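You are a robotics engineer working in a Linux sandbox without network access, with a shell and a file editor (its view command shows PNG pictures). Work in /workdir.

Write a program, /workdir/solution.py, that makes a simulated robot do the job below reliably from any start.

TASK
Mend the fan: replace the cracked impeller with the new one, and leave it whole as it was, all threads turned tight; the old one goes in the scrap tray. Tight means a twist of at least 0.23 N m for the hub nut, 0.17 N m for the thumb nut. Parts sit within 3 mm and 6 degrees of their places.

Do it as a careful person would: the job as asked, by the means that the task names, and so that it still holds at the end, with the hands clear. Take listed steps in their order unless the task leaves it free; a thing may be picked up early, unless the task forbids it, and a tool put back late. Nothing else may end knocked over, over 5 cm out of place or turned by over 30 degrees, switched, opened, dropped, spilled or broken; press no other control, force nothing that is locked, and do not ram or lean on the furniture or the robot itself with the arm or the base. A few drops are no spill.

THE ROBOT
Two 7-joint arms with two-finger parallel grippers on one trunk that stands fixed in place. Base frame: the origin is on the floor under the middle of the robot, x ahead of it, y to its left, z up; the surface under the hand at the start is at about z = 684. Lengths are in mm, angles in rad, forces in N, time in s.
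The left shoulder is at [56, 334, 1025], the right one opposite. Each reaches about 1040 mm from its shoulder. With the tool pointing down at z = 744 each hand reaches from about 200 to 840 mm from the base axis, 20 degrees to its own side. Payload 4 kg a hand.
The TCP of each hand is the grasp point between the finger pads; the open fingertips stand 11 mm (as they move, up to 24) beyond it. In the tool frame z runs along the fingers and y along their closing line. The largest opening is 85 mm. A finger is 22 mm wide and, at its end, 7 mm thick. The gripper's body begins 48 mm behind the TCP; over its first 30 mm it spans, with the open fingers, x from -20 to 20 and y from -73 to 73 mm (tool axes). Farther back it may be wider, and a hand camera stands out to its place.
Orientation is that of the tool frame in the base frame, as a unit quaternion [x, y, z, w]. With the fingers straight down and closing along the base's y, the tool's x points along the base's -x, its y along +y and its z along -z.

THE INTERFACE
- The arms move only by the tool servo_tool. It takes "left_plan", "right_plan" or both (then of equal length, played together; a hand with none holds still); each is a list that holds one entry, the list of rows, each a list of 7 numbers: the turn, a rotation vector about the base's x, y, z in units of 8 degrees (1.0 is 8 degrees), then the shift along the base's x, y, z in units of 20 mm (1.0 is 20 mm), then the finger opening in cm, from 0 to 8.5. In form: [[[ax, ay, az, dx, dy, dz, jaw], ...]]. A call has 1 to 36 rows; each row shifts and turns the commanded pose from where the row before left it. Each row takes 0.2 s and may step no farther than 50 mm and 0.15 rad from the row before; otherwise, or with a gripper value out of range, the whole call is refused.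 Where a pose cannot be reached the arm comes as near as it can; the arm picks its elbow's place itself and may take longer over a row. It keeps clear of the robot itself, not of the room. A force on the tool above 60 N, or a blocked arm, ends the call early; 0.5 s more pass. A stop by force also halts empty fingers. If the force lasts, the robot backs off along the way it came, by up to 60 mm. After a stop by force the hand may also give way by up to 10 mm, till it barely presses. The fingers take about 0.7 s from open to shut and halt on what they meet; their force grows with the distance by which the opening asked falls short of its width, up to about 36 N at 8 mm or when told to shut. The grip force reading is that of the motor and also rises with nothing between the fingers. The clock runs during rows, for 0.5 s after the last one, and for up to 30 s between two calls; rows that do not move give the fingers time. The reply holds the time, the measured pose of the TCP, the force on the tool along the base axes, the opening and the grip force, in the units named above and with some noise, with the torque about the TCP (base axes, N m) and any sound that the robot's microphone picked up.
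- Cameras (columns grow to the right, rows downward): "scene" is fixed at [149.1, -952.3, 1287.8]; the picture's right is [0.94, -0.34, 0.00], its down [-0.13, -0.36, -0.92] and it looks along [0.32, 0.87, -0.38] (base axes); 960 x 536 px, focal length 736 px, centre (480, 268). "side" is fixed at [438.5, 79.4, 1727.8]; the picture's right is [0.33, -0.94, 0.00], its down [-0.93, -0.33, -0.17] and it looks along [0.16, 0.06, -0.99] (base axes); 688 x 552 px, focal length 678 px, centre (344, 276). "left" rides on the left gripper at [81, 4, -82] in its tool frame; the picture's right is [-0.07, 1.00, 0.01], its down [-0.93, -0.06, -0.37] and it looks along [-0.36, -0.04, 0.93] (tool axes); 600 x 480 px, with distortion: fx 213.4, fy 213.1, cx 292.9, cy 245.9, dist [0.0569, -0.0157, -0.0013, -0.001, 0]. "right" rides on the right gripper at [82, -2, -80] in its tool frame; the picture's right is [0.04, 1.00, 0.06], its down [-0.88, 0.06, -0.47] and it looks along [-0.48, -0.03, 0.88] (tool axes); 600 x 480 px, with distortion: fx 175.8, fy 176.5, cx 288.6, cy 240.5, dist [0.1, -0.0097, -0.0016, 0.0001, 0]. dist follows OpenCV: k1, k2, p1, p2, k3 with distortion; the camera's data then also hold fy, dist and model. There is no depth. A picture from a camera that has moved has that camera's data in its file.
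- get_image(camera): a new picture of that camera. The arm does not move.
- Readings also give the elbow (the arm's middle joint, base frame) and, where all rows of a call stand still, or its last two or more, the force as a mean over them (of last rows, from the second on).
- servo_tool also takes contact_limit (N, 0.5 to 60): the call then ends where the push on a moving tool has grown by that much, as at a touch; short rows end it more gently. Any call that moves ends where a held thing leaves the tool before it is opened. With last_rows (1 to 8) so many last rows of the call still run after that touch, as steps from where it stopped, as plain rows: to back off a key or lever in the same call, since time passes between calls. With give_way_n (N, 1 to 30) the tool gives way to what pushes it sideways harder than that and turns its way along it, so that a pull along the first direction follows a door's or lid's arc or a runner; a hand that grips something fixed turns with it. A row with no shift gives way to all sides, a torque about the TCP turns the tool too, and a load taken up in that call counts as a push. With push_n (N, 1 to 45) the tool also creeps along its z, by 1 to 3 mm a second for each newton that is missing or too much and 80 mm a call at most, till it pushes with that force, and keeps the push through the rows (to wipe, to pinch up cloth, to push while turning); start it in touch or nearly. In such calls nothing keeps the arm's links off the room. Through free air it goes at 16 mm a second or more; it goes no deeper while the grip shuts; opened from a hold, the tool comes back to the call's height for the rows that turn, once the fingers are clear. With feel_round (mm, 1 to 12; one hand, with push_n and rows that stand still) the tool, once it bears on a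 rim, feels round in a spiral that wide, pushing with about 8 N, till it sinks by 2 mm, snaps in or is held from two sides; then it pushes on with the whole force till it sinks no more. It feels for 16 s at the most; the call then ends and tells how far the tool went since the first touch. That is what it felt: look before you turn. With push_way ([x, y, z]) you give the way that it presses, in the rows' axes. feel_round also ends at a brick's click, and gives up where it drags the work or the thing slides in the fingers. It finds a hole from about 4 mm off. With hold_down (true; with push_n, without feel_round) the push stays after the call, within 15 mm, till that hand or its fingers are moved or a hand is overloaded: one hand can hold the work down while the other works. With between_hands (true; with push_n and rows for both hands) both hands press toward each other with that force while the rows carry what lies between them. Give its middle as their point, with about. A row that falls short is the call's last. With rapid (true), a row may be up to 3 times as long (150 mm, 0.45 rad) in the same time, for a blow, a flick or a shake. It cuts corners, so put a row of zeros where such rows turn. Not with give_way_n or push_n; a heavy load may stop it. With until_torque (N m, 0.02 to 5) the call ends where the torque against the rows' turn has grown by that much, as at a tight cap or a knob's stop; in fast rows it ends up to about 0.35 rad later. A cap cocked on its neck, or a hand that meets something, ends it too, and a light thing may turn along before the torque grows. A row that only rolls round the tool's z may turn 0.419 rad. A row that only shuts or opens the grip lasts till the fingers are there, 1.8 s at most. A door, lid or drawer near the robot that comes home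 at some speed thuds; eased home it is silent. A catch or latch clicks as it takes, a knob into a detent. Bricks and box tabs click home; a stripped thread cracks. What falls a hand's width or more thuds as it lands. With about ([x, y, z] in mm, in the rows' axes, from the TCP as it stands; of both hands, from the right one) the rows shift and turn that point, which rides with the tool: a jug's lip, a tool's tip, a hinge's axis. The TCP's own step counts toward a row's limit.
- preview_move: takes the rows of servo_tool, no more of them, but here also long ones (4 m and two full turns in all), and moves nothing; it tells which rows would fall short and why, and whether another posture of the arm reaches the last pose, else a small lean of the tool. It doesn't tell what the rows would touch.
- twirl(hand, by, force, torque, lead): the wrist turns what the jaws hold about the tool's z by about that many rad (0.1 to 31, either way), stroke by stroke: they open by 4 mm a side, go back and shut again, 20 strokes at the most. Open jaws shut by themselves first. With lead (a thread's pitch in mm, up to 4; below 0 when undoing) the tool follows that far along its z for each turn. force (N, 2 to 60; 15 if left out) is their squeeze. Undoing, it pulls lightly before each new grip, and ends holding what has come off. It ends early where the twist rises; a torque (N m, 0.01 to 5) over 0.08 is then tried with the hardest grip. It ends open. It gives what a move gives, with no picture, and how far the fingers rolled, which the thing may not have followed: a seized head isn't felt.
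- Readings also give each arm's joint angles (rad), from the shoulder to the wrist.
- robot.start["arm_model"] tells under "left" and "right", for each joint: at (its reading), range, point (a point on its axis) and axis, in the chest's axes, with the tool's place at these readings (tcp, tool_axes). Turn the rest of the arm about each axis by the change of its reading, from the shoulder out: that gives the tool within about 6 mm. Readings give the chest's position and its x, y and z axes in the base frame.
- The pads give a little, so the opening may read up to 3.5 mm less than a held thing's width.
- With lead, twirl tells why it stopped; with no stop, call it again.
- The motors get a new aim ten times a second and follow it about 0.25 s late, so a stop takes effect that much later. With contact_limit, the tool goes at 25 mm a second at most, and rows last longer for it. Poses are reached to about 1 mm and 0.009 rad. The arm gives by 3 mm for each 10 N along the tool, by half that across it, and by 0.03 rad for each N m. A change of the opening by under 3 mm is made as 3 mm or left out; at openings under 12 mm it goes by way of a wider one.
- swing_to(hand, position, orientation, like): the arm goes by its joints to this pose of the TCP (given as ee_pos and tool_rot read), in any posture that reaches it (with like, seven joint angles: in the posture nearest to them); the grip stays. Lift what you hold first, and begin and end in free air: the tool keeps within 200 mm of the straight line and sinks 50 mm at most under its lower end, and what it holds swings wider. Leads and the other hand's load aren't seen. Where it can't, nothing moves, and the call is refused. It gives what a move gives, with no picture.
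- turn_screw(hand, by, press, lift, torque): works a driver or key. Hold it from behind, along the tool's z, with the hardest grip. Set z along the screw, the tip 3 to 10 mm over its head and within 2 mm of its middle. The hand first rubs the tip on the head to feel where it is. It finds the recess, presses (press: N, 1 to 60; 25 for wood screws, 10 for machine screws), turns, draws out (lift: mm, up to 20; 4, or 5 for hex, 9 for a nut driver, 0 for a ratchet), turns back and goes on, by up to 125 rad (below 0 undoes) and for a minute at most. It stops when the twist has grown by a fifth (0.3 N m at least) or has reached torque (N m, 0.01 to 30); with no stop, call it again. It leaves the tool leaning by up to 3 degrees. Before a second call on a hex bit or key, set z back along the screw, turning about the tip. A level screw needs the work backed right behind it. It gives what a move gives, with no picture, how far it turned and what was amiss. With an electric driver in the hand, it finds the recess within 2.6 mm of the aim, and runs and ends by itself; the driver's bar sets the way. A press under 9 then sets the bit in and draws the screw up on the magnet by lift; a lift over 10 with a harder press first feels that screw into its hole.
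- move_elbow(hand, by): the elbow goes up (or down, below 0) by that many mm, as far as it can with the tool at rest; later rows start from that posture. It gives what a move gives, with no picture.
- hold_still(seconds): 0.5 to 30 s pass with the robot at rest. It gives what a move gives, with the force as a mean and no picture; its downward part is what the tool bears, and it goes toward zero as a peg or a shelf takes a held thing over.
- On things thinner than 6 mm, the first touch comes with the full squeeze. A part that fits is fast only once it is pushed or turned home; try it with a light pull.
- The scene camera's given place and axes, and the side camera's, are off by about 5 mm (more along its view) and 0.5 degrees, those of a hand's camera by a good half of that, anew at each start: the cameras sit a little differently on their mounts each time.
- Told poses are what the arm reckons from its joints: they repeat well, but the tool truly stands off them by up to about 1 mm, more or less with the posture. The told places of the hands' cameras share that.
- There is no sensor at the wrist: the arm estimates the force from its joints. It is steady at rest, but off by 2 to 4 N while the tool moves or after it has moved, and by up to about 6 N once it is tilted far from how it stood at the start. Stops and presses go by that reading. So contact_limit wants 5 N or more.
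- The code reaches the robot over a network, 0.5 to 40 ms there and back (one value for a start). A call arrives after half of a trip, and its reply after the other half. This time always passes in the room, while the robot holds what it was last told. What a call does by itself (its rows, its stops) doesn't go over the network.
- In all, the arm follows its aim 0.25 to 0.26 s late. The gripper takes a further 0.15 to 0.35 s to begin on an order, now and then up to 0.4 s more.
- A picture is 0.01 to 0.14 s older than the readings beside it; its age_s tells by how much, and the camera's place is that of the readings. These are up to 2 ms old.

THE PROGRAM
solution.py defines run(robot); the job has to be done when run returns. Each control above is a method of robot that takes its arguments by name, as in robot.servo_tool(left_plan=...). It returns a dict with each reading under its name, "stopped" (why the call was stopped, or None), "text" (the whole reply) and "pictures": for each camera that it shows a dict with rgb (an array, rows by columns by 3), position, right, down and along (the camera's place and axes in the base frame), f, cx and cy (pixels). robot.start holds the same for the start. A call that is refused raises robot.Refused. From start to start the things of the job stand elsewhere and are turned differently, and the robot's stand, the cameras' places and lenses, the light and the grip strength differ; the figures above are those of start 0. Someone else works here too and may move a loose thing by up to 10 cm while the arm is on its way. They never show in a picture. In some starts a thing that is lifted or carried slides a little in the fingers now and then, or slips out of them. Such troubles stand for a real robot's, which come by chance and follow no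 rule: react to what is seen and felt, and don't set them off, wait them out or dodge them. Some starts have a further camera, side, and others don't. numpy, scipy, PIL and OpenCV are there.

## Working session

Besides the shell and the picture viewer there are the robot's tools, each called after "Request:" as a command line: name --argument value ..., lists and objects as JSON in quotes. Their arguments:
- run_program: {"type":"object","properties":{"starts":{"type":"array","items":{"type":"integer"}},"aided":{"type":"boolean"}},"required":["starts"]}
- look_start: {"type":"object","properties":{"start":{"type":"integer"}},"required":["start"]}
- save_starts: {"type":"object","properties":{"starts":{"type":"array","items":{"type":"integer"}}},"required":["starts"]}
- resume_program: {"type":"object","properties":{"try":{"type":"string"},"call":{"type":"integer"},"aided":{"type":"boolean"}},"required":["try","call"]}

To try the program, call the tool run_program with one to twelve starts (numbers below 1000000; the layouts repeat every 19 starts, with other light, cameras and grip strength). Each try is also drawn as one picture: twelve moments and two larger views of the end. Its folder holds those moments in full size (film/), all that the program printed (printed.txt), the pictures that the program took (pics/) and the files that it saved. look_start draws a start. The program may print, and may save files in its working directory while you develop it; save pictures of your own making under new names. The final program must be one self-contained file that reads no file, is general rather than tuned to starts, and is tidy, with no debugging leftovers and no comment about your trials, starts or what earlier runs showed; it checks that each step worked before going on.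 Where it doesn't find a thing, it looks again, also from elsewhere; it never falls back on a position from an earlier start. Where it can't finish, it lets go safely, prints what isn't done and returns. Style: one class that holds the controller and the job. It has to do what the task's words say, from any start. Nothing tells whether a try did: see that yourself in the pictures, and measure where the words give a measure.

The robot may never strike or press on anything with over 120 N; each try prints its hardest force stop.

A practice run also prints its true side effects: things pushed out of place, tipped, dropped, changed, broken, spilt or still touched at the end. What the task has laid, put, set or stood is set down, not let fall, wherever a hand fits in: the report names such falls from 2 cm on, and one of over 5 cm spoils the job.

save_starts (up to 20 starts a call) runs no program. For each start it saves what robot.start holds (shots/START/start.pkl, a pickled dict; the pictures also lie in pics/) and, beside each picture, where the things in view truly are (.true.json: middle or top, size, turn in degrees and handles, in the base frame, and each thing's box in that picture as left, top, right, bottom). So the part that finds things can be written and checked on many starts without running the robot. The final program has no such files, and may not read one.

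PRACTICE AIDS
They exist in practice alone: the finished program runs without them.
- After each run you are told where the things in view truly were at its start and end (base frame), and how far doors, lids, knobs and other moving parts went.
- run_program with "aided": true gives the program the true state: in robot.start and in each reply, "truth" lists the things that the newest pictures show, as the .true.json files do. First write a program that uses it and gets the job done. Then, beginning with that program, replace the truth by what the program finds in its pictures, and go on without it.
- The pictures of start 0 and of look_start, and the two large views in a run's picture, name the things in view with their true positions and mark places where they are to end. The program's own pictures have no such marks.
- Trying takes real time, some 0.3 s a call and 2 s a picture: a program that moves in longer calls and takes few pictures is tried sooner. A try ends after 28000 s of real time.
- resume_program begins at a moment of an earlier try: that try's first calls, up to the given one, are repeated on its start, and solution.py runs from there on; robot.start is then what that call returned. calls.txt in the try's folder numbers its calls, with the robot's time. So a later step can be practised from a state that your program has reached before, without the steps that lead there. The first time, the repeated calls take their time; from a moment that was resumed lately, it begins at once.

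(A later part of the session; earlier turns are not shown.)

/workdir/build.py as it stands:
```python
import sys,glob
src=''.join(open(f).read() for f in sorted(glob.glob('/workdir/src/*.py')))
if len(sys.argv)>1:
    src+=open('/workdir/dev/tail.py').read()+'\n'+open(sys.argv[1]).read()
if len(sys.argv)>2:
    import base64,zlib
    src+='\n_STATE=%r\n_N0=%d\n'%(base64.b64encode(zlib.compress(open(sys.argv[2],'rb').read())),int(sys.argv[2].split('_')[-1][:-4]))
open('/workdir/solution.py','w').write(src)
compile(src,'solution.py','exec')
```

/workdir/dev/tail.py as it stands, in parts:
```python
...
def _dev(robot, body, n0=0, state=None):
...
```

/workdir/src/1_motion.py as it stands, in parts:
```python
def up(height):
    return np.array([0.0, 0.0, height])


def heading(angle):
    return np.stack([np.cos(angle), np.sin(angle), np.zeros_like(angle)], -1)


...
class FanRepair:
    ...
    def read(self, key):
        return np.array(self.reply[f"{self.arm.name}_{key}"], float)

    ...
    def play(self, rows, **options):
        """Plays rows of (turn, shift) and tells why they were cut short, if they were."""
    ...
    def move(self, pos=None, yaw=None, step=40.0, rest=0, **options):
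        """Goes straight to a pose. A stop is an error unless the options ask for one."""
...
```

View /workdir/v/m.png

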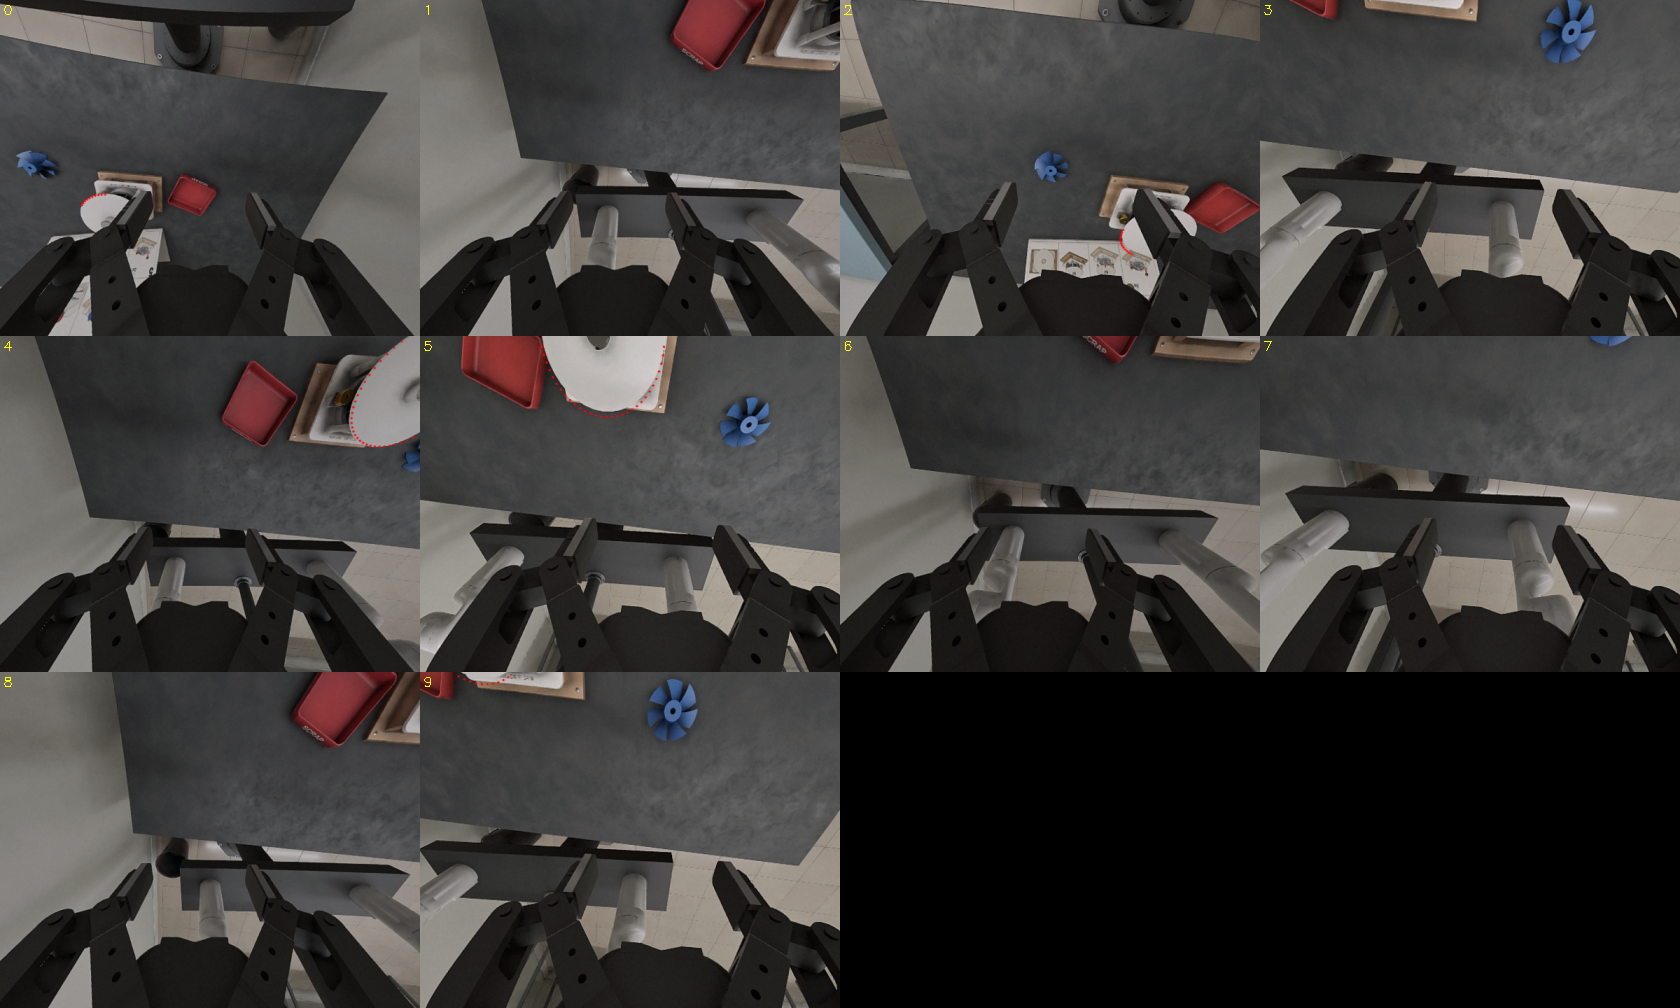

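```bash
cd /workdir && cat > /tmp/tq.py <<'E'
import numpy as np
from scipy.spatial.transform import Rotation as R
def cap(r,z,pitch,sw,az=0):
    P=np.array([r,0,z-1025.])/1e3; tz=np.array([np.sin(pitch)*np.cos(az),np.sin(pitch)*np.sin(az),-np.cos(pitch)]); W=P-.325*tz
    d=np.linalg.norm(W); u=W/d; c=(.421**2+d*d-.314**2)/(2*.421*d)
    if abs(c)>1: return None
    n=np.array([0,0,1.])-u*u[2]; n/=np.linalg.norm(n); n=R.from_rotvec(u*sw).apply(n)
    E=.421*(u*c+n*np.sqrt(1-c*c)); f=(W-E)/.314; e=E/.421
    M=[(1.16,e*.1,2),(1.16,e*.328,3),(.93,E+f*.075,4),(.678,E+f*.272,5),(.678,W+tz*.045,6),(.5,W+tz*.135,7),(1.0,W+tz*.22,7)]
    un=lambda v:v/(np.linalg.norm(v)+1e-9)
    J={2:(0*E,un(np.cross([0,0,1],e)),36.3),3:(0*E,e,36.3),4:(E,un(np.cross(e,f)),36.3),5:(W,f,8.5),6:(W,un(np.cross(f,tz)),8.5)}
    out={}
    for j,(o,a,L) in J.items():
        g=sum(np.cross(p-o,[0,0,-9.81*m])@a for m,p,k in M if k>=j); t=np.cross(P-o,[0,0,-1])@a
        out[j]=round(min(99,(L-g*np.sign(t))/(abs(t)+1e-9)))
    return min(out.values()),out,round(E[2]*1e3)
for r,z in((665,945),(633,728),(634,808)):
    print(r,z)
    for p in(0,.65,.8,.95):
        for sw in (0,.6,.9,1.2,1.5):
            if p or not sw: print('  ',p,sw,cap(r,z,p,sw),[ (cap(r,z,p,sw,a) or [0])[0] for a in(-.6,-.3,.3,.6)])
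E
python3 /tmp/tq.py | head -36
cat > dev/x_pull.py <<'E'
def run(robot):
    def body(J):
        J.arm=J.arms[1]; J.arm.jaw=0.0; J.arm.lean=np.zeros(3)
        def show(t): print(t,J.read('ee_pos'),J.read('ft_force'),J.reply['right_moment'],'pop' in J.reply['text']); return 'pop' in J.reply['text']
        J.move(J.arm.aim+up(12),rest=1); show('up')
        y=J.arm.yaw
        for nm,ax in (('about radial',heading(y)),('about tang',heading(y+np.pi/2)),('z',up(1))):
            for a in (.08,-.16,.08):
                J.play([(ax*a/3,up(0))]*3)
                if show(nm+str(a)): return
        for nm,ax in (('radial',heading(y)),('tang',heading(y+np.pi/2))):
            for a in (6,-12,6):
                J.play([(up(0),ax*a/3)]*3)
                if show(nm+str(a)): return
    _dev(robot, body, 44)
E
python3 build.py dev/x_pull.py
```

```text
665 945
   0 0 (15, {2: 15, 3: 99, 4: 86, 5: 99, 6: 99}, 232) [15, 15, 15, 15]
   0.65 0 (25, {2: 25, 3: 99, 4: 60, 5: 99, 6: 34}, 363) [23, 25, 25, 23]
   0.65 0.6 (32, {2: 32, 3: 99, 4: 72, 5: 82, 6: 66}, 320) [24, 28, 34, 33]
   0.65 0.9 (35, {2: 35, 3: 88, 4: 93, 5: 56, 6: 77}, 270) [25, 30, 38, 35]
   0.65 1.2 (35, {2: 35, 3: 70, 4: 99, 5: 46, 6: 78}, 206) [25, 30, 39, 34]
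   0.65 1.5 (33, {2: 33, 3: 64, 4: 99, 5: 42, 6: 73}, 135) [24, 29, 37, 34]
   0.8 0 (26, {2: 26, 3: 99, 4: 60, 5: 99, 6: 27}, 366) [25, 26, 26, 25]
   0.8 0.6 (35, {2: 35, 3: 99, 4: 73, 5: 63, 6: 99}, 320) [25, 29, 36, 37]
   0.8 0.9 (38, {2: 38, 3: 82, 4: 94, 5: 43, 6: 99}, 266) [26, 31, 42, 28]
   0.8 1.2 (34, {2: 39, 3: 66, 4: 99, 5: 34, 6: 99}, 197) [26, 28, 42, 27]
   0.8 1.5 (31, {2: 37, 3: 60, 4: 99, 5: 31, 6: 85}, 120) [25, 27, 40, 27]
   0.95 0 (23, {2: 27, 3: 99, 4: 63, 5: 99, 6: 23}, 362) [25, 27, 27, 25]
   0.95 0.6 (36, {2: 36, 3: 99, 4: 76, 5: 51, 6: 78}, 313) [25, 30, 41, 41]
   0.95 0.9 (34, {2: 40, 3: 79, 4: 99, 5: 34, 6: 99}, 255) [26, 27, 49, 25]
   0.95 1.2 (27, {2: 41, 3: 63, 4: 99, 5: 27, 6: 99}, 182) [25, 23, 51, 23]
   0.95 1.5 (25, {2: 39, 3: 57, 4: 99, 5: 25, 6: 99}, 99) [25, 23, 42, 23]
633 728
   0 0 (17, {2: 17, 3: 99, 4: 99, 5: 99, 6: 99}, 200) [17, 17, 17, 17]
   0.65 0 (24, {2: 24, 3: 99, 4: 99, 5: 99, 6: 34}, 258) [23, 24, 24, 23]
   0.65 0.6 (28, {2: 28, 3: 99, 4: 99, 5: 74, 6: 99}, 208) [23, 26, 30, 31]
   0.65 0.9 (32, {2: 32, 3: 85, 4: 99, 5: 51, 6: 99}, 150) [25, 28, 35, 36]
   0.65 1.2 (35, {2: 35, 3: 67, 4: 99, 5: 41, 6: 99}, 76) [26, 30, 40, 36]
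   0.65 1.5 (37, {2: 37, 3: 61, 4: 99, 5: 38, 6: 99}, -7) [27, 32, 43, 35]
   0.8 0 (25, {2: 25, 3: 99, 4: 99, 5: 99, 6: 27}, 239) [24, 25, 25, 24]
   0.8 0.6 (29, {2: 29, 3: 99, 4: 99, 5: 59, 6: 47}, 188) [23, 26, 32, 28]
   0.8 0.9 (33, {2: 33, 3: 82, 4: 99, 5: 40, 6: 89}, 129) [25, 28, 38, 41]
   0.8 1.2 (32, {2: 37, 3: 66, 4: 99, 5: 32, 6: 99}, 53) [26, 30, 44, 32]
   0.8 1.5 (29, {2: 40, 3: 60, 4: 99, 5: 29, 6: 99}, -32) [27, 27, 45, 29]
   0.95 0 (23, {2: 25, 3: 99, 4: 99, 5: 99, 6: 23}, 206) [24, 23, 23, 24]
   0.95 0.6 (29, {2: 29, 3: 99, 4: 99, 5: 50, 6: 32}, 156) [23, 26, 33, 24]
   0.95 0.9 (33, {2: 34, 3: 81, 4: 99, 5: 33, 6: 51}, 97) [24, 28, 41, 45]
   0.95 1.2 (26, {2: 39, 3: 65, 4: 99, 5: 26, 6: 99}, 22) [26, 27, 39, 40]
   0.95 1.5 (24, {2: 43, 3: 59, 4: 99, 5: 24, 6: 99}, -62) [28, 24, 38, 25]
634 808
   0 0 (17, {2: 17, 3: 99, 4: 98, 5: 99, 6: 99}, 237) [17, 17, 17, 17]
```

Request:
resume_program --try "014_start32" --call 44 --aided true

```text
start 32: the program ran to its end; ended at 96 s after 16 calls; force stops 0; side effects: fan disc is still touched; picture: runs/015_start32/film.png
truly, at the start (base frame, mm): new impeller middle [523.0, -357.0, 631.0], turned -128.0 degrees; finger guard middle [601.0, -1.0, 694.0], turned -91.0 degrees; hub nut middle [601.0, -1.0, 686.0], turned -91.0 degrees; thumb nut middle [603.0, 64.0, 687.0], turned -91.0 degrees; thumb nut middle [600.0, -67.0, 687.0], turned -91.0 degrees; front disc middle [601.0, -1.0, 699.0], turned -91.0 degrees; cracked impeller middle [602.0, -1.0, 669.0], turned -91.0 degrees; scrap tray top [541.0, 364.0, 623.0], turned -52.0 degrees; scrap tray middle [541.0, 364.0, 632.0], turned -52.0 degrees
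truly, at the end (base frame, mm): new impeller middle [523.0, -357.0, 631.0], turned -128.0 degrees; finger guard middle [601.0, -1.0, 694.0], turned -91.0 degrees; hub nut middle [601.0, -1.0, 686.0], turned -91.0 degrees; thumb nut middle [603.0, 64.0, 687.0], turned -91.0 degrees; thumb nut middle [600.0, -67.0, 687.0], turned -91.0 degrees; front disc middle [601.0, -1.0, 699.0], turned -91.0 degrees; cracked impeller middle [602.0, -1.0, 669.0], turned -91.0 degrees; scrap tray top [541.0, 364.0, 623.0], turned -52.0 degrees; leaflet middle [895.0, 59.0, 737.0], turned -73.0 degrees; scrap tray middle [541.0, 364.0, 632.0], turned -52.0 degrees
up [601.3  -1.7 745.7] [  5.5   4.7 -17.8] [0.07, -0.16, -0.01] False
about radial0.08 [600.9  -1.  746.3] [  5.4   4.  -17.1] [0.94, 0.39, 0.02] False
about radial-0.16 [601.5  -2.2 747.3] [  5.2   4.2 -15.4] [-1.02, -0.61, 0.36] False
about radial0.08 [601.3  -2.  747.4] [  5.6   3.4 -15.4] [0.77, 0.33, 0.17] False
about tang0.08 [600.2  -2.3 747.5] [  4.9   3.1 -14.9] [0.18, 0.32, 0.05] False
about tang-0.16 [602.   -1.3 747.6] [  7.    6.1 -16.7] [0.21, -0.27, 0.06] False
about tang0.08 [601.4  -1.6 747.7] [  7.1   5.2 -15.3] [-0.09, 0.22, 0.34] False
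z0.08 [601.1  -1.8 747.7] [  4.    4.4 -13.3] [0.05, 0.04, -1.07] False
z-0.16 [600.4  -2.2 747.7] [  2.1   2.  -12.6] [-0.09, -0.28, 1.2] False
z0.08 [600.4  -2.2 747.7] [  1.8   3.  -12.6] [0.06, -0.03, -0.61] False
radial6 [600.2  -2.3 747.7] [ 11.1   9.1 -16.2] [-0.16, -0.19, -0.49] False
radial-12 [600.5  -2.2 747.7] [-8.7 -3.2 -9.4] [-0.03, -0.21, -0.46] False
radial6 [600.5  -2.2 747.7] [  0.5   2.6 -15.8] [-0.17, 0.0, -0.38] False
tang6 [600.5  -2.3 747.7] [ -2.3   7.8 -16. ] [-0.27, -0.13, -0.53] False
tang-12 [600.4  -2.2 747.7] [  3.   -3.  -16.5] [0.0, 0.0, -0.24] False
tang6 [600.4  -2.2 747.8] [  1.9   2.2 -17. ] [-0.13, -0.07, -0.37] False
```

```bash
cd /workdir && ls && wc -l src/*.py && cat src/0_head.py src/1_motion.py
```

```text
build.py
dev
mont.py
pics
runs
shots
solution.py
src
start0
v
   52 src/0_head.py
  184 src/1_motion.py
  165 src/2_vision.py
  278 src/3_survey.py
  305 src/4_job.py
  984 total
"""Mends an extractor fan: strips it, swaps its impeller and builds it up again.

Lengths are in mm and angles in rad. The fingers point straight down, so a pose of a hand is a
position and a yaw. The position of a part is the middle of its foot.
"""
from types import SimpleNamespace as Record

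import cv2
import numpy as np
from scipy import ndimage
from scipy.optimize import least_squares
from scipy.spatial.transform import Rotation

# The fan's proportions, for a disc 150 wide whose knob ends 125 above the table; widths and
# heights are scaled to the fan that is found.
#   rings: round edges as (radius, height, 1 if the part lies inside the edge else -1)
#   likeness: least share of its outline that has to show for it to count as found
#   grip: width of the round boss it is held by, and height of the fingertips over its foot
#   seat: height of its foot over the table when fitted; perch: top of the pin it goes onto
#   marks: count, angle, half width and (radius, height) points of what shows its yaw
#   thread: height at which a nut's thread takes; torque: twist it is tightened to
DISC = dict(
    colour="white", radius=75.0, height=77.5, rings=[(75.0, 55.4, 1)], grip=(27.4, 63.5),
    likeness=0.6, seat=47.6, perch=58.6,
    marks=(4, np.pi / 4, 5.5, [(62.2, 4.0), (62.2, 10.0), (62.2, 16.0)]))
GUARD = dict(
    colour="grey", radius=77.0, height=36.5, grip=(24.0, 26.5), seat=62.0, perch=78.0,
    rings=[(49.7, 3.5, 1), (44.5, 2.0, -1), (12.0, 36.5, 1)], likeness=0.4,
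    marks=(2, 0.0, 10.1, [(55.0, 3.0), (59.0, 3.0), (72.0, 3.0)]))
THUMB_NUT = dict(
    colour="brass", radius=10.6, height=13.6, rings=[(10.6, 13.0, 1)], grip=(21.4, 4.5),
    likeness=0.7, seat=65.5, perch=78.0, marks=None, thread=72.0, torque=0.27)
HUB_NUT = dict(
    colour="red", radius=11.4, height=15.0, rings=[(11.4, 10.0, 1)], grip=(22.7, 2.5),
    likeness=0.7, seat=64.9, perch=74.0, marks=None, thread=71.0, torque=0.34)
IMPELLER = dict(
    radius=43.0, height=23.7, rings=[(43.0, 8.0, 1)], grip=(29.0, 16.5), seat=41.1, perch=74.0,
    likeness=0.45, marks=(7, 0.175, 10.0, [(30.0, 8.0), (36.0, 8.0)]))
TRAY = dict(colour="red", radius=84.0, height=27.4, sides=(114.0, 128.0), floor=3.3,
            likeness=0.45, marks=None)
STUD_RADIUS = 65.8
FAN_RADIUS = 105.0
PITCH = 1.1
HUES = {"red": (1, 23), "brass": (43, 19), "brown": (40, 18), "blue": (217, 32)}

SIDES = {"left": 1, "right": -1}
SHOULDER = np.array([60.0, 330.0, 1025.0])
WRIST_HEIGHT = 310.0
WRIST_REACH = 724.0
HALF_STROKE = 3.1
PULLING_PITCH = 0.65
CELL = 4.0


def up(height):
    return np.array([0.0, 0.0, height])


def heading(angle):
    return np.stack([np.cos(angle), np.sin(angle), np.zeros_like(angle)], -1)


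def wrap(angle, period=2 * np.pi):
    return (angle + period / 2) % period - period / 2


def apart(a, b):
    """Distance as seen from above."""
    return np.linalg.norm(np.asarray(a)[..., :2] - np.asarray(b)[..., :2], axis=-1)


def at_height(point, height):
    return np.array([point[0], point[1], height])


def pointing_down(yaw, pitch=0.0):
    return Rotation.from_euler("ZY", [yaw, pitch]).as_matrix() @ np.diag([-1.0, 1.0, -1.0])


def fingertip(opening):
    """How far the fingertips stand beyond the TCP at this opening."""
    return np.sqrt(57.15 ** 2 - (opening / 2 - 5.2) ** 2) - 32.95


def grid(centre, half, cell):
    """A level square of points; its first index runs along x and its second along y."""
    steps = np.arange(-int(half / cell), int(half / cell) + 1) * cell
    x, y = np.meshgrid(steps, steps, indexing="ij")
    return np.stack([x, y, np.zeros_like(x)], -1) + centre


def require(condition, complaint):
    if not condition:
        raise RuntimeError(complaint)


class FanRepair:
    """The controller of both arms, and the job."""

    def __init__(self, robot):
        self.robot = robot
        self.reply = robot.start
        self.arms = [Record(name=name, side=side, shoulder=SHOULDER * [1, side, 1], pitch=0.0,
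                            jaw=85.0, trim=np.zeros(6)) for name, side in SIDES.items()]
        for self.arm in self.arms:
            self.adopt_pose()
        self.disc = self.new_part("front disc", DISC)
        self.guard = self.new_part("guard", GUARD)
        self.thumb_nuts = [self.new_part("thumb nut", THUMB_NUT) for _ in range(2)]
        self.hub_nut = self.new_part("hub nut", HUB_NUT)
        self.old = self.new_part("cracked impeller", dict(IMPELLER, colour="brown"))
        self.new = self.new_part("new impeller", dict(IMPELLER, colour="blue"), "table")
        self.tray = self.new_part("scrap tray", TRAY, "table")
        self.parts = [self.disc, self.guard, *self.thumb_nuts, self.hub_nut, self.old, self.new,
                      self.tray]
        self.held = None
        self.fan = None
        self.table = None
        self.wide = self.tall = 1.0

    @staticmethod
    def new_part(name, shape, where="fan"):
        return Record(name=name, where=where, pos=None, yaw=0.0, strokes=0, **shape)

    # ---- readings ----

    def read(self, key):
        return np.array(self.reply[f"{self.arm.name}_{key}"], float)

    def tool_axes(self):
        return Rotation.from_quat(self.read("tool_rot")).as_matrix()

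    def tool_yaw(self):
        """The measured yaw, counted on through whole turns as the wrist is wound."""
        axes = self.tool_axes()
        rough = self.easy_yaw(self.read("ee_pos")) - self.arm.side * self.read("joint angles")[6]
        return rough + wrap(np.arctan2(-axes[0, 1], axes[1, 1]) - rough)

    def adopt_pose(self):
        """Takes the measured pose for the commanded one, as the robot does after some stops."""
        arm = self.arm
        arm.aim, arm.yaw = self.read("ee_pos"), self.tool_yaw()
        wanted = pointing_down(arm.yaw, arm.pitch)
        arm.lean = Rotation.from_matrix(wanted @ self.tool_axes().T).as_rotvec()

    # ---- reach ----

    @staticmethod
    def slack(arm, points):
        """How much farther the arm could stretch with its TCP at these points."""
        return WRIST_REACH - np.linalg.norm(points + up(WRIST_HEIGHT) - arm.shoulder, axis=-1)

    def within_reach(self, pos):
        """The nearest point at the same height that the working arm can reach."""
        out = pos + up(WRIST_HEIGHT) - self.arm.shoulder
        span = np.hypot(out[0], out[1])
        allowed = np.clip(span, 250.0, np.sqrt(WRIST_REACH ** 2 - out[2] ** 2))
        return pos + at_height(out, 0.0) * (allowed / span - 1)

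    def above(self, pos, height):
        """The point over a position at a height, or as high as the working arm gets there."""
        rise = np.sqrt(max(WRIST_REACH ** 2 - apart(pos, self.arm.shoulder) ** 2, 0.0))
        return at_height(pos, max(pos[2], min(height, SHOULDER[2] + rise - WRIST_HEIGHT)))

    def easy_yaw(self, pos):
        """The yaw that leaves the wrist in the middle of its range at this position."""
        out = pos - self.arm.shoulder
        return np.pi + np.arctan2(out[1], out[0])

    # ---- motion ----

    def play(self, rows, **options):
        """Plays rows of (turn, shift) and tells why they were cut short, if they were."""
        arm = self.arm
        plan = [[*map(float, np.degrees(turn) / 8), *map(float, shift / 20), float(arm.jaw / 10)]
                for turn, shift in rows]
        for first in range(0, len(plan), 36):
            self.reply = self.robot.servo_tool(
                **{f"{arm.name}_plan": [plan[first:first + 36]]}, **options)
            if self.reply["stopped"]:
                return self.reply["stopped"]
            if "out of reach" in self.reply["text"]:
                self.adopt_pose()
                raise RuntimeError(f"a pose is out of the {arm.name} arm's reach")
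        return None

    def move(self, pos=None, yaw=None, step=40.0, rest=0, **options):
        """Goes straight to a pose. A stop is an error unless the options ask for one."""
        arm = self.arm
        pos = arm.aim if pos is None else pos
        yaw = arm.yaw if yaw is None else yaw
        start, shift, turn = arm.aim, pos - arm.aim, yaw - arm.yaw
        turn_step = 0.4 if not shift[:2].any() and abs(shift[2]) < 8 else 0.14
        count = int(np.ceil(max(np.linalg.norm(shift) / step, abs(turn) / turn_step, 1)))
        leans = int(np.ceil(np.linalg.norm(arm.lean) / 0.06))
        rows = [(arm.lean / leans, up(0)) for _ in range(leans)]
        rows += [(up(turn / count), shift / count)] * count + [(up(0), up(0))] * rest
        arm.aim, arm.yaw, arm.lean = pos, yaw, np.zeros(3)
        stop = self.play(rows, **options)
        if stop and "on the row's line" in self.reply["text"] and shift.any() and not turn:
            arm.aim = start + shift * ((self.read("ee_pos") - start) @ shift) / (shift @ shift)
        elif stop:
            self.adopt_pose()
        require(options or not stop, f"the {arm.name} arm was stopped: {stop}")
        return stop

    def settle(self, pos, yaw, play=0.35):
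        """Goes to a pose and works off what the arm falls short of it."""
        self.move(pos, yaw)
        for gain in (0.9, 0.6, 0.5, 0.5):
            miss, twist = at_height(pos - self.read("ee_pos"), 0.0), yaw - self.tool_yaw()
            tilt = np.linalg.norm(self.tool_axes()[:, 2] - pointing_down(yaw, self.arm.pitch)[:, 2])
            if max(np.linalg.norm(miss), 65 * abs(twist), 35 * tilt) < play:
                break
            self.adopt_pose()
            self.move(self.arm.aim + gain * miss, self.arm.yaw + gain * twist)
        self.arm.aim, self.arm.yaw = at_height(pos, self.read("ee_pos")[2]), yaw

    def pitch_to(self, pitch):
        """Leans the hand about its TCP, with the wrist toward the robot."""
        self.arm.pitch = pitch
        self.adopt_pose()
        self.move()

    def shift_elbow(self, rise):
        if rise:
            self.reply = self.robot.move_elbow(hand=self.arm.name, by=rise)

    def touch(self, height, force=6.0):
        """Sinks slowly to a height, or till the tool meets something; tells whether it did."""
        return bool(self.move(at_height(self.arm.aim, height), step=2.0, contact_limit=force))

    def set_jaw(self, opening):
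        self.arm.jaw = opening
        self.move()
        return float(self.read("width"))
```

```bash
cd /workdir && cat src/2_vision.py
```

```text
    # ---- seeing ----

    def new_view(self, picture):
        """A picture of the working arm's camera, white-balanced on the table that fills it."""
        rgb = picture["rgb"].astype(np.float32)
        upper = rgb[:len(rgb) // 2:3, ::3].reshape(-1, 3)
        rgb /= np.median(upper / (upper.mean(1, keepdims=True) + 0.1), 0)
        return Record(
            arm=self.arm, rgb=rgb, lens=picture, dark=np.percentile(upper, 35), maps={},
            eye=np.array(picture["position"], float), jaw=float(self.read("width")),
            axes=np.array([picture[key] for key in ("right", "down", "along")], float).T,
            tcp=self.read("ee_pos"), tool=self.tool_axes(),
            load=self.held.radius * self.wide + 4 if self.held else 0.0)

    def look(self):
        """Lets the arm come to rest and takes a picture."""
        self.move(rest=1)
        return self.new_view(self.robot.get_image(camera=self.arm.name)["pictures"][self.arm.name])

    @staticmethod
    def pixels(view, points):
        """Where points appear in a picture, with the camera's mounting error trimmed out."""
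        trim, lens = view.arm.trim, view.lens
        axes = Rotation.from_rotvec(view.tool @ trim[3:] / 100).as_matrix() @ view.axes
        rays = (points - view.eye - view.tool @ trim[:3]) @ axes
        depth = np.maximum(rays[..., 2], 1.0)
        x, y = rays[..., 0] / depth, rays[..., 1] / depth
        k1, k2, p1, p2, k3 = lens.get("dist", np.zeros(5))
        r2 = np.minimum(x * x + y * y, 3.0)
        gain = 1 + r2 * (k1 + r2 * (k2 + r2 * k3))
        column = lens["f"] * (x * gain + 2 * p1 * x * y + p2 * (r2 + 2 * x * x))
        row = lens.get("fy", lens["f"]) * (y * gain + 2 * p2 * x * y + p1 * (r2 + 2 * y * y))
        return np.stack([column + lens["cx"], row + lens["cy"]], -1)

    def sample(self, view, image, points):
        """An image's values at points, and which of the points the hand and its load let show."""
        pixels = self.pixels(view, points)
        seen = np.all((pixels > 3) & (pixels < np.array(image.shape[::-1]) - 4), -1)
        eye, local = (view.eye - view.tcp) @ view.tool, (points - view.tcp) @ view.tool
        for across in (17.0, 0.0, -15.0):
            share = (eye[0] - across) / np.maximum(eye[0] - local[..., 0], 1e-3)
            cut = eye + share[..., None] * (local - eye)
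            back, aside = fingertip(view.jaw) + 4 - cut[..., 2], abs(cut[..., 1]) - view.jaw / 2
            seen &= ~((share < 1) & (back > 0) & (aside < 14 + 0.6 * back)
                      & ((aside > -3) | (back > 55)))
        share = (25 - eye[2]) / np.maximum(local[..., 2] - eye[2], 1e-3)
        seen &= apart(eye + share[..., None] * (local - eye), [0, 0]) >= view.load
        return ndimage.map_coordinates(image, [pixels[..., 1], pixels[..., 0]], order=1), seen

    @staticmethod
    def colour_map(view, colour):
        """How strongly each pixel shows a colour; a thing of that colour stands out by about 1."""
        if colour not in view.maps:
            low, high = view.rgb.min(2), view.rgb.max(2)
            if colour in ("white", "grey"):
                strength = low / (view.dark * (1.5 if colour == "white" else 0.7))
            else:
                middle, spread = HUES[colour]
                hue = cv2.cvtColor(view.rgb / 255, cv2.COLOR_RGB2HSV)[..., 0]
                match = np.clip((spread - abs(wrap(hue - middle, 360))) / 8 + 0.5, 0, 1)
                strength = match * (high - low) / view.dark
            view.maps[colour] = strength.astype(np.float32)
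        return view.maps[colour]

    def vote(self, views, colour, rings, centre, half, cell):
        """The place near a centre where round edges fit best, and the share of them that shows."""
        places = grid(centre, half + rings[0][0], cell)
        total = weight = 0.0
        for radius, height, sign in rings:
            offsets = grid(np.zeros(3), radius + 3 * cell, cell)
            distance = np.linalg.norm(offsets, axis=-1) + 1e-6
            ring = np.exp(-0.5 * ((distance - radius) / (0.7 * cell)) ** 2)
            ring /= ring.sum()
            for view in views:
                image, seen = self.sample(view, self.colour_map(view, colour), places + up(height))
                slopes = np.gradient(ndimage.gaussian_filter(image.astype(float), 0.8))
                for axis, slope in enumerate(slopes):
                    total -= cv2.filter2D(seen * slope / np.hypot(np.hypot(*slopes), 0.06), -1,
                                          sign * ring * offsets[..., axis] / distance,
                                          borderType=cv2.BORDER_CONSTANT)
                weight += cv2.filter2D(seen.astype(float), -1, ring)
        score = total / np.maximum(weight, 0.5 * len(rings) * len(views))
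        score[apart(places, centre) > half] = 0
        best = np.unravel_index(score.argmax(), score.shape)
        return places[best], score[best]

    @staticmethod
    def outline(rings, centre, scale):
        """Points on round edges, and the way from each toward the background."""
        outward = heading(np.arange(60) * np.pi / 30)
        points = [centre + up(height) + outward * radius * scale for radius, height, _ in rings]
        return np.vstack(points), np.vstack([outward * sign for _, _, sign in rings])

    def find_edges(self, view, colour, points, outward, span):
        """The sharpest fall of a colour within a span of each point, and which ones are clear."""
        steps = np.linspace(-span - 3, span + 3, 81)
        lines = points[:, None] + steps[:, None] * outward[:, None]
        values, seen = self.sample(view, self.colour_map(view, colour), lines)
        step = steps[1] - steps[0]
        fall = -ndimage.gaussian_filter1d(values, 0.8 / step, axis=1, order=1) / step
        best = np.where(abs(steps) <= span, fall, -np.inf).argmax(1)
        each = np.arange(len(best))
        before, peak, after = (fall[each, best + k] for k in (-1, 0, 1))
        clear = seen.all(1) & (peak > 0.04) & (peak >= before) & (peak >= after)
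        return lines[each, best], clear

    def fit(self, views, colour, rings, centre, free_height=False, trim=False):
        """Fits round edges closely; gives their centre and scale. It can trim the camera too."""
        arm = views[0].arm
        guess = np.r_[centre, 1.0, arm.trim]
        free = np.r_[True, True, free_height, True, [trim] * 6]

        def misses(values, edges):
            guess[free] = values
            arm.trim = guess[4:].copy()
            points = self.outline(rings, guess[:3], guess[3])[0]
            found = [((self.pixels(view, points[clear]) - pixels) * normals).sum(1)
                     for view, clear, pixels, normals in edges]
            return np.concatenate(found + [guess[4:] / [6, 6, 6, 1, 1, 1], [guess[3] - 1]])

        for span in (max(0.13 * rings[0][0], 3.0), 3.0, 2.0):
            points, outward = self.outline(rings, guess[:3], guess[3])
            edges = []
            for view in views:
                found, clear = self.find_edges(view, colour, points, outward, span)
                pixels = self.pixels(view, found[clear])
                along = self.pixels(view, (found + np.cross(outward, up(0.3)))[clear]) - pixels
                normals = along[:, ::-1] * [1, -1] / np.linalg.norm(along, axis=1, keepdims=True)
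                edges.append((view, clear, pixels, normals))
            result = least_squares(misses, guess[free], args=(edges,), loss="cauchy",
                                   f_scale=span / 5, x_scale="jac")
            misses(result.x, edges)
        return guess[:3].copy(), guess[3]

    def rings(self, part):
        return [(radius * self.wide, height * self.tall, sign)
                for radius, height, sign in part.rings]

    def find_yaw(self, views, part):
        """The yaw, nearest to the known one, at which a part's legs, ears or blades show."""
        count, angle, half_width, marks = part.marks
        yaws = part.yaw + np.linspace(-np.pi, np.pi, 721) / count
        ways = (yaws + angle)[:, None, None] + np.arange(count)[:, None] * 2 * np.pi / count
        aside = np.linspace(-2, 2, 40)
        score = 0.0
        for view in views:
            for radius, height in marks:
                spread = heading(ways) * radius + heading(ways + np.pi / 2) * (
                    half_width * aside[:, None])
                values, seen = self.sample(view, self.colour_map(view, part.colour),
                                           part.pos + up(height * self.tall) + spread * self.wide)
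                score += (seen.all(2) * (values * np.sign(1 - abs(aside))).sum(2)).sum(1)
        return yaws[ndimage.gaussian_filter1d(score, 3, mode="wrap").argmax()]

    def bare_table(self, view, places):
        """Which of a grid's places show as bare table, and which are in view at all."""
        grey = cv2.GaussianBlur(view.rgb.mean(2), (0, 0), 1.0)
        tint = np.ptp(cv2.GaussianBlur(view.rgb, (0, 0), 1.5), axis=2)
        slope = np.hypot(*np.gradient(grey))
        bare = (tint < 0.3 * grey) & (slope < 0.07 * grey + 1) & (grey < 1.85 * view.dark)
        values, seen = self.sample(view, bare.astype(np.float32), places)
        patches = ndimage.label(ndimage.binary_opening(seen & (values > 0.5)))[0]
        sizes = np.bincount(patches.ravel(), minlength=2)[1:]
        return patches == sizes.argmax() + 1, seen
```

```bash
cd /workdir && cat src/3_survey.py
```

```text
    # ---- getting about ----

    def hang(self):
        """How far the fingertips, or the foot of what they hold, lie below the TCP."""
        return -self.held.offset[2] if self.held else fingertip(10.0)

    def travel(self, pos, yaw):
        """Goes to a pose, just high enough to clear what stands on the way."""
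        start = self.arm.aim
        way = np.linspace(start, pos, 40)
        girth = max(self.held.radius * self.wide if self.held else 0.0, 55.0) + 15
        things = [(self.fan, FAN_RADIUS, self.guard.perch)]
        for part in self.parts:
            if part.where == "fan":
                things.append((self.fan, FAN_RADIUS, part.seat + part.height))
            elif part.where == "table" and part.pos is not None:
                things.append((part.pos, part.radius, part.height))
        top = max([height for centre, radius, height in things
                   if apart(way, centre).min() < radius * self.wide + girth], default=0.0)
        height = max(self.table + top * self.tall + 14 + self.hang(), min(start[2], pos[2]))
        for point in (self.above(start, height), self.within_reach(at_height(start, height))):
            if point[2] > self.arm.aim[2] + 1:
                self.move(point)
        self.move(self.within_reach(at_height(pos, max(height, pos[2]))), yaw)
        for point in (self.above(pos, height), pos):
            if point[2] < self.arm.aim[2]:
                self.move(point, step=25.0)

    def look_at(self, point, distance, radius=0.0, twist=0.0):
        """Looks down on a point from a distance, with a circle of this radius in the picture."""
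        eye, sight = self.arm.camera
        beyond = max(0.0, radius + 12 - distance * np.tan(sight))
        yaw = self.easy_yaw(point) + twist
        pos = point + up(distance) - pointing_down(yaw) @ (eye - [beyond, 0, 0])
        self.travel(self.within_reach(pos), yaw)
        if not self.held:
            self.arm.jaw = 85.0
        return self.look()

    def use(self, arm):
        """Makes this the working arm, after drawing the other one out of its way."""
        if arm is not self.arm:
            self.withdraw()
            self.arm = arm

    def withdraw(self):
        rest = np.array([340.0, self.arm.side * 470.0, self.table + 300])
        self.travel(rest, self.easy_yaw(rest))

    # ---- taking stock ----

    def survey(self):
        """Pictures of the table from both hands, which end with their wrists in mid range."""
        views = []
        height = max(arm.aim[2] for arm in self.arms)
        for arm in sorted(self.arms, key=lambda arm: arm.side * arm.aim[1]):
            self.arm = arm
            view = self.look()
            along = view.axes[:, 2] @ view.tool
            sight = np.arctan(0.9 * view.lens["cy"] / view.lens["f"]) + np.arcsin(along[0])
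            arm.camera = (view.eye - view.tcp) @ view.tool, sight
            joints = self.read("joint angles")
            joints[::2] = 0.2 * arm.side, 0.0, 0.0, 0.0
            self.reply = self.robot.swing_to(
                hand=arm.name, position=[430.0, arm.side * 270.0, float(height)],
                orientation=Rotation.from_matrix(pointing_down(np.pi)).as_quat().tolist(),
                like=joints.tolist())
            require(not self.reply["stopped"], f"the {arm.name} arm was stopped on its way")
            arm.yaw = np.pi
            self.adopt_pose()
            views += [view, self.look()]
        return views

    def find_fan(self, views):
        """The centre and radius of the disc's rim, roughly."""
        lowest = min(view.tcp[2] for view in views)
        for shift in ([90, -60, 0], [-170, 0, 0], [90, 160, 0], None):
            centre, score, radius = max(
                ((*self.vote(views[-4:], "white", [(radius, 0.0, 1)], [560, 0, height], 320, 5.0),
                  radius) for height in np.arange(lowest - 420, lowest - 60, 10)
                 for radius in (68, 74, 80, 86)), key=lambda found: found[1])
            if score > 0.62:
                centre, scale = self.fit(views, "white", [(radius, 0.0, 1)], centre, True)
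                return centre, radius * scale
            require(shift, "the fan is nowhere to be seen")
            for self.arm in self.arms:
                self.move(self.within_reach(self.arm.aim + np.multiply(shift, [1, self.arm.side, 1])))
                views.append(self.look())

    def feel_height(self, point, doubt):
        """The height of the surface near a point, as the shut fingertips feel it."""
        tip = fingertip(0.0)
        self.travel(point + up(tip + doubt), self.clear_yaw(point))
        self.set_jaw(0.0)
        require(self.touch(point[2] + tip - doubt), "the fingers felt nothing under them")
        height = self.read("ee_pos")[2] - tip
        self.move(self.arm.aim + up(12))
        return height

    def map_table(self, views):
        """Notes where the table is bare, apart from the loose things that lie on it."""
        self.places = grid([520.0, 0.0, self.table], 600, CELL)[50:-50]
        bare = np.any([self.bare_table(view, self.places)[0] for view in views], 0)
        for part in (self.new, self.tray):
            if part.pos is not None:
                bare |= apart(self.places, part.pos) < part.radius * self.wide + 18
        self.open_room = ndimage.distance_transform_edt(ndimage.binary_closing(bare)) * CELL

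    def take_stock(self):
        """Finds the fan and the loose things, trims the camera and feels the heights."""
        views = self.survey()
        rim, radius = self.find_fan(views)
        disc, rim_height = self.disc, self.disc.seat + self.disc.rings[0][1]
        self.wide = self.tall = radius / disc.radius
        self.fan, self.table = rim, rim[2] - rim_height * self.tall
        self.arm, self.worker = sorted(self.arms, key=lambda arm: self.slack(arm, rim))
        self.use(self.worker)
        close = [self.look_at(rim, distance, radius, twist)
                 for distance, twist in ((240, 0.0), (200, -1.7), (165, 0.0), (200, 1.7))]
        rim, scale = self.fit(close, "white", [(radius, 0.0, 1)], rim, True, trim=True)
        knob = self.feel_height(rim + up(22 * self.tall), 14)
        self.table = knob - 125 * self.tall
        self.map_table(views + close)
        self.table = self.feel_height(self.free_spot(self.hub_nut, [self.worker]), 30)
        self.tall = (knob - self.table) / (disc.seat + disc.height)
        rim, rescale = self.fit(close, "white", [(radius * scale, 0.0, 1)],
                                at_height(rim, self.table + rim_height * self.tall), trim=True)
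        self.wide = radius * scale * rescale / disc.radius
        self.fan = at_height(rim, self.table)
        disc.pos = self.fan + up(disc.seat * self.tall)
        views += close
        for part in (self.tray, self.new):
            part.pos = self.spot(views, part, self.fan, 560)
            if part.pos is None:
                self.locate(part)
        self.map_table(views)

    def measure_studs(self):
        """Finds the thumb nuts, and by them the fan's yaw and the home of every part."""
        level = self.fan + up(THUMB_NUT["seat"] * self.tall)
        pair = Record(pos=level, yaw=-np.pi / 2, colour="brass",
                      marks=(2, 0.0, THUMB_NUT["radius"], [(STUD_RADIUS, THUMB_NUT["height"])]))
        yaw = self.find_yaw([self.look_at(level, 200, 80)], pair)
        for nut, side in zip(self.thumb_nuts, (1, -1)):
            stud = level + side * STUD_RADIUS * self.wide * heading(yaw)
            require(self.pinpoint(nut, stud), "a thumb nut is not on its stud")
            nut.home = nut.pos
        first, second = (nut.pos for nut in self.thumb_nuts)
        require(apart((first + second) / 2, self.fan) < 3, "the studs do not match the disc")
        self.fan = at_height((first + second) / 2, self.table)
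        self.fan_yaw = np.arctan2(*(first - second)[1::-1])
        for part in (self.disc, self.guard, self.hub_nut, self.old, self.new):
            part.home = self.fan + up(part.seat * self.tall)
            part.yaw += self.fan_yaw
            if part.where == "fan":
                part.pos = part.home

    # ---- finding loose things ----

    def spot(self, views, part, centre, half):
        """Where a part stands near a centre in these views, or None."""
        if part is self.tray:
            return self.spot_tray(views, centre, half)
        pos, score = self.vote(views, part.colour, self.rings(part), centre, half,
                               max(1.5, half / 150))
        return pos if score > part.likeness else None

    def spot_tray(self, views, centre, half):
        places = grid(centre, half + 100, CELL)
        red = np.zeros(places.shape[:2])
        count = np.zeros_like(red)
        for view in views:
            values, seen = self.sample(view, self.colour_map(view, "red"),
                                       places + up(self.tray.height * self.tall))
            red += seen * np.clip(values * 5 - 2.5, -1, 1)
            count += seen
        offsets = grid(np.zeros(3), 100, CELL) / self.wide
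        scores = []
        for yaw in np.arange(18) * np.pi / 18:
            inside = np.all(abs(offsets @ pointing_down(yaw))[..., :2] * 2 < self.tray.sides, -1)
            scores.append(cv2.filter2D(red / np.maximum(count, 1), -1, inside / inside.sum()))
        score = ndimage.gaussian_filter(np.max(scores, 0), 1.0)
        score[apart(places, centre) > half] = 0
        best = np.unravel_index(score.argmax(), score.shape)
        return places[best] if score[best] > self.tray.likeness else None

    def pinpoint(self, part, guess):
        """Measures a part's place from straight above a guess; tells whether it was there."""
        if part.where == "table" and not self.held and self.leeway(self.arm, guess) < 0:
            self.use(self.arm_for(guess))
        radius = part.radius * self.wide
        top = guess + up(part.height * self.tall)
        views = [self.look_at(top, 220 if part is self.tray else 135 + radius / 2, radius)]
        pos = self.spot(views, part, guess, 25)
        if pos is None:
            return False
        if part is not self.tray:
            pos = self.fit(views, part.colour, self.rings(part), pos)[0]
        part.pos = pos
        if part is self.disc:
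            aside = 140 * heading(self.easy_yaw(pos) + np.pi / 2)
            views = [self.look_at(top + side * aside, 140, 70) for side in (1, -1)]
        if part.marks:
            part.yaw = self.find_yaw(views, part)
        return True

    def locate(self, part):
        """Finds a loose part where it last was, or round that place, or anywhere on the table."""
        if part.pos is not None and self.pinpoint(part, part.pos):
            return
        centre = self.fan if part.pos is None else part.pos
        stands = [centre] + [centre + 120 * heading(way) for way in np.arange(1, 5) * np.pi / 2]
        stands += [np.array([x, y, self.table]) for y in (-380, -130, 130, 380) for x in (420, 650)]
        for stand in stands:
            stand = np.minimum(stand, [self.fan[0] + 90, np.inf, np.inf])
            if not self.held and self.leeway(self.arm, stand) < -100:
                self.use(self.arm_for(stand))
            guess = self.spot([self.look_at(stand, 310, 130)], part, stand, 180)
            if guess is not None and self.pinpoint(part, guess):
                return
        raise RuntimeError(f"the {part.name} is nowhere to be seen")

    # ---- room on the table ----

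    def room(self, points, least_height=0.0):
        """How far points lie from anything on the table that is at least so high."""
        cells = (points[..., :2] - self.places[0, 0, :2]) / CELL
        room = ndimage.map_coordinates(self.open_room, np.moveaxis(cells, -1, 0), order=1)
        for part in self.parts:
            if part.where == "table" and part.pos is not None and part.height >= least_height:
                room = np.minimum(room, apart(points, part.pos) - part.radius * self.wide)
        return np.minimum(room, apart(points, self.fan) - FAN_RADIUS * self.wide)

    def clear_yaw(self, pos):
        """A yaw that keeps the gripper's body and its camera off tall things at a position."""
        if apart(pos, self.fan) < 80 * self.wide:
            return self.easy_yaw(pos)
        twists = np.linspace(-2.4, 2.4, 25)
        yaws = self.easy_yaw(pos) + twists
        cost = 3 * abs(twists)
        for way, out, girth in ((np.pi, 85, 45), (np.pi / 2, 50, 25), (-np.pi / 2, 50, 25)):
            cost += np.maximum(girth - self.room(pos + out * heading(yaws + way), 50), 0)
        return yaws[cost.argmin()]

    def leeway(self, arm, points):
        """How far places on the table lie inside the area that an arm works in."""
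        return np.min([self.slack(arm, points + up(90)), apart(points, arm.shoulder) - 260,
                       arm.side * points[..., 1] + 220], 0)

    def arm_for(self, pos, leeway=0.0):
        """The arm that works on the fan if it reaches a place, or else the one that reaches best."""
        if self.leeway(self.worker, pos) > leeway:
            return self.worker
        return max(self.arms, key=lambda arm: self.leeway(arm, pos))

    def free_spot(self, part, arms):
        """The place nearest to the fan with room for a part and for the hands of these arms."""
        places = self.places
        spare = np.min([self.room(places) - part.radius * self.wide - 34, self.room(places, 50) - 80]
                       + [self.leeway(arm, places) - 40 for arm in arms], 0)
        behind = np.maximum(places[..., 0] - self.fan[0], 0)
        cost = apart(places, self.fan) + behind - 20 * np.minimum(spare, 0)
        return places[np.unravel_index(cost.argmin(), cost.shape)]

    def checked_spot(self, part, arms):
        """A free spot that a fresh look shows to be free."""
        radius = part.radius * self.wide + 20
        for _ in range(6):
            spot = self.free_spot(part, arms)
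            places = grid(spot, radius + 30, 2.0)
            bare, seen = self.bare_table(self.look_at(spot, 250, radius), places)
            taken = places[seen & ~bare & (apart(places, spot) < radius)]
            if len(taken) < 25:
                return spot
            for point in taken[::len(taken) // 12]:
                self.open_room = np.minimum(self.open_room, apart(self.places, point))
        raise RuntimeError(f"there is no room for the {part.name}")
```

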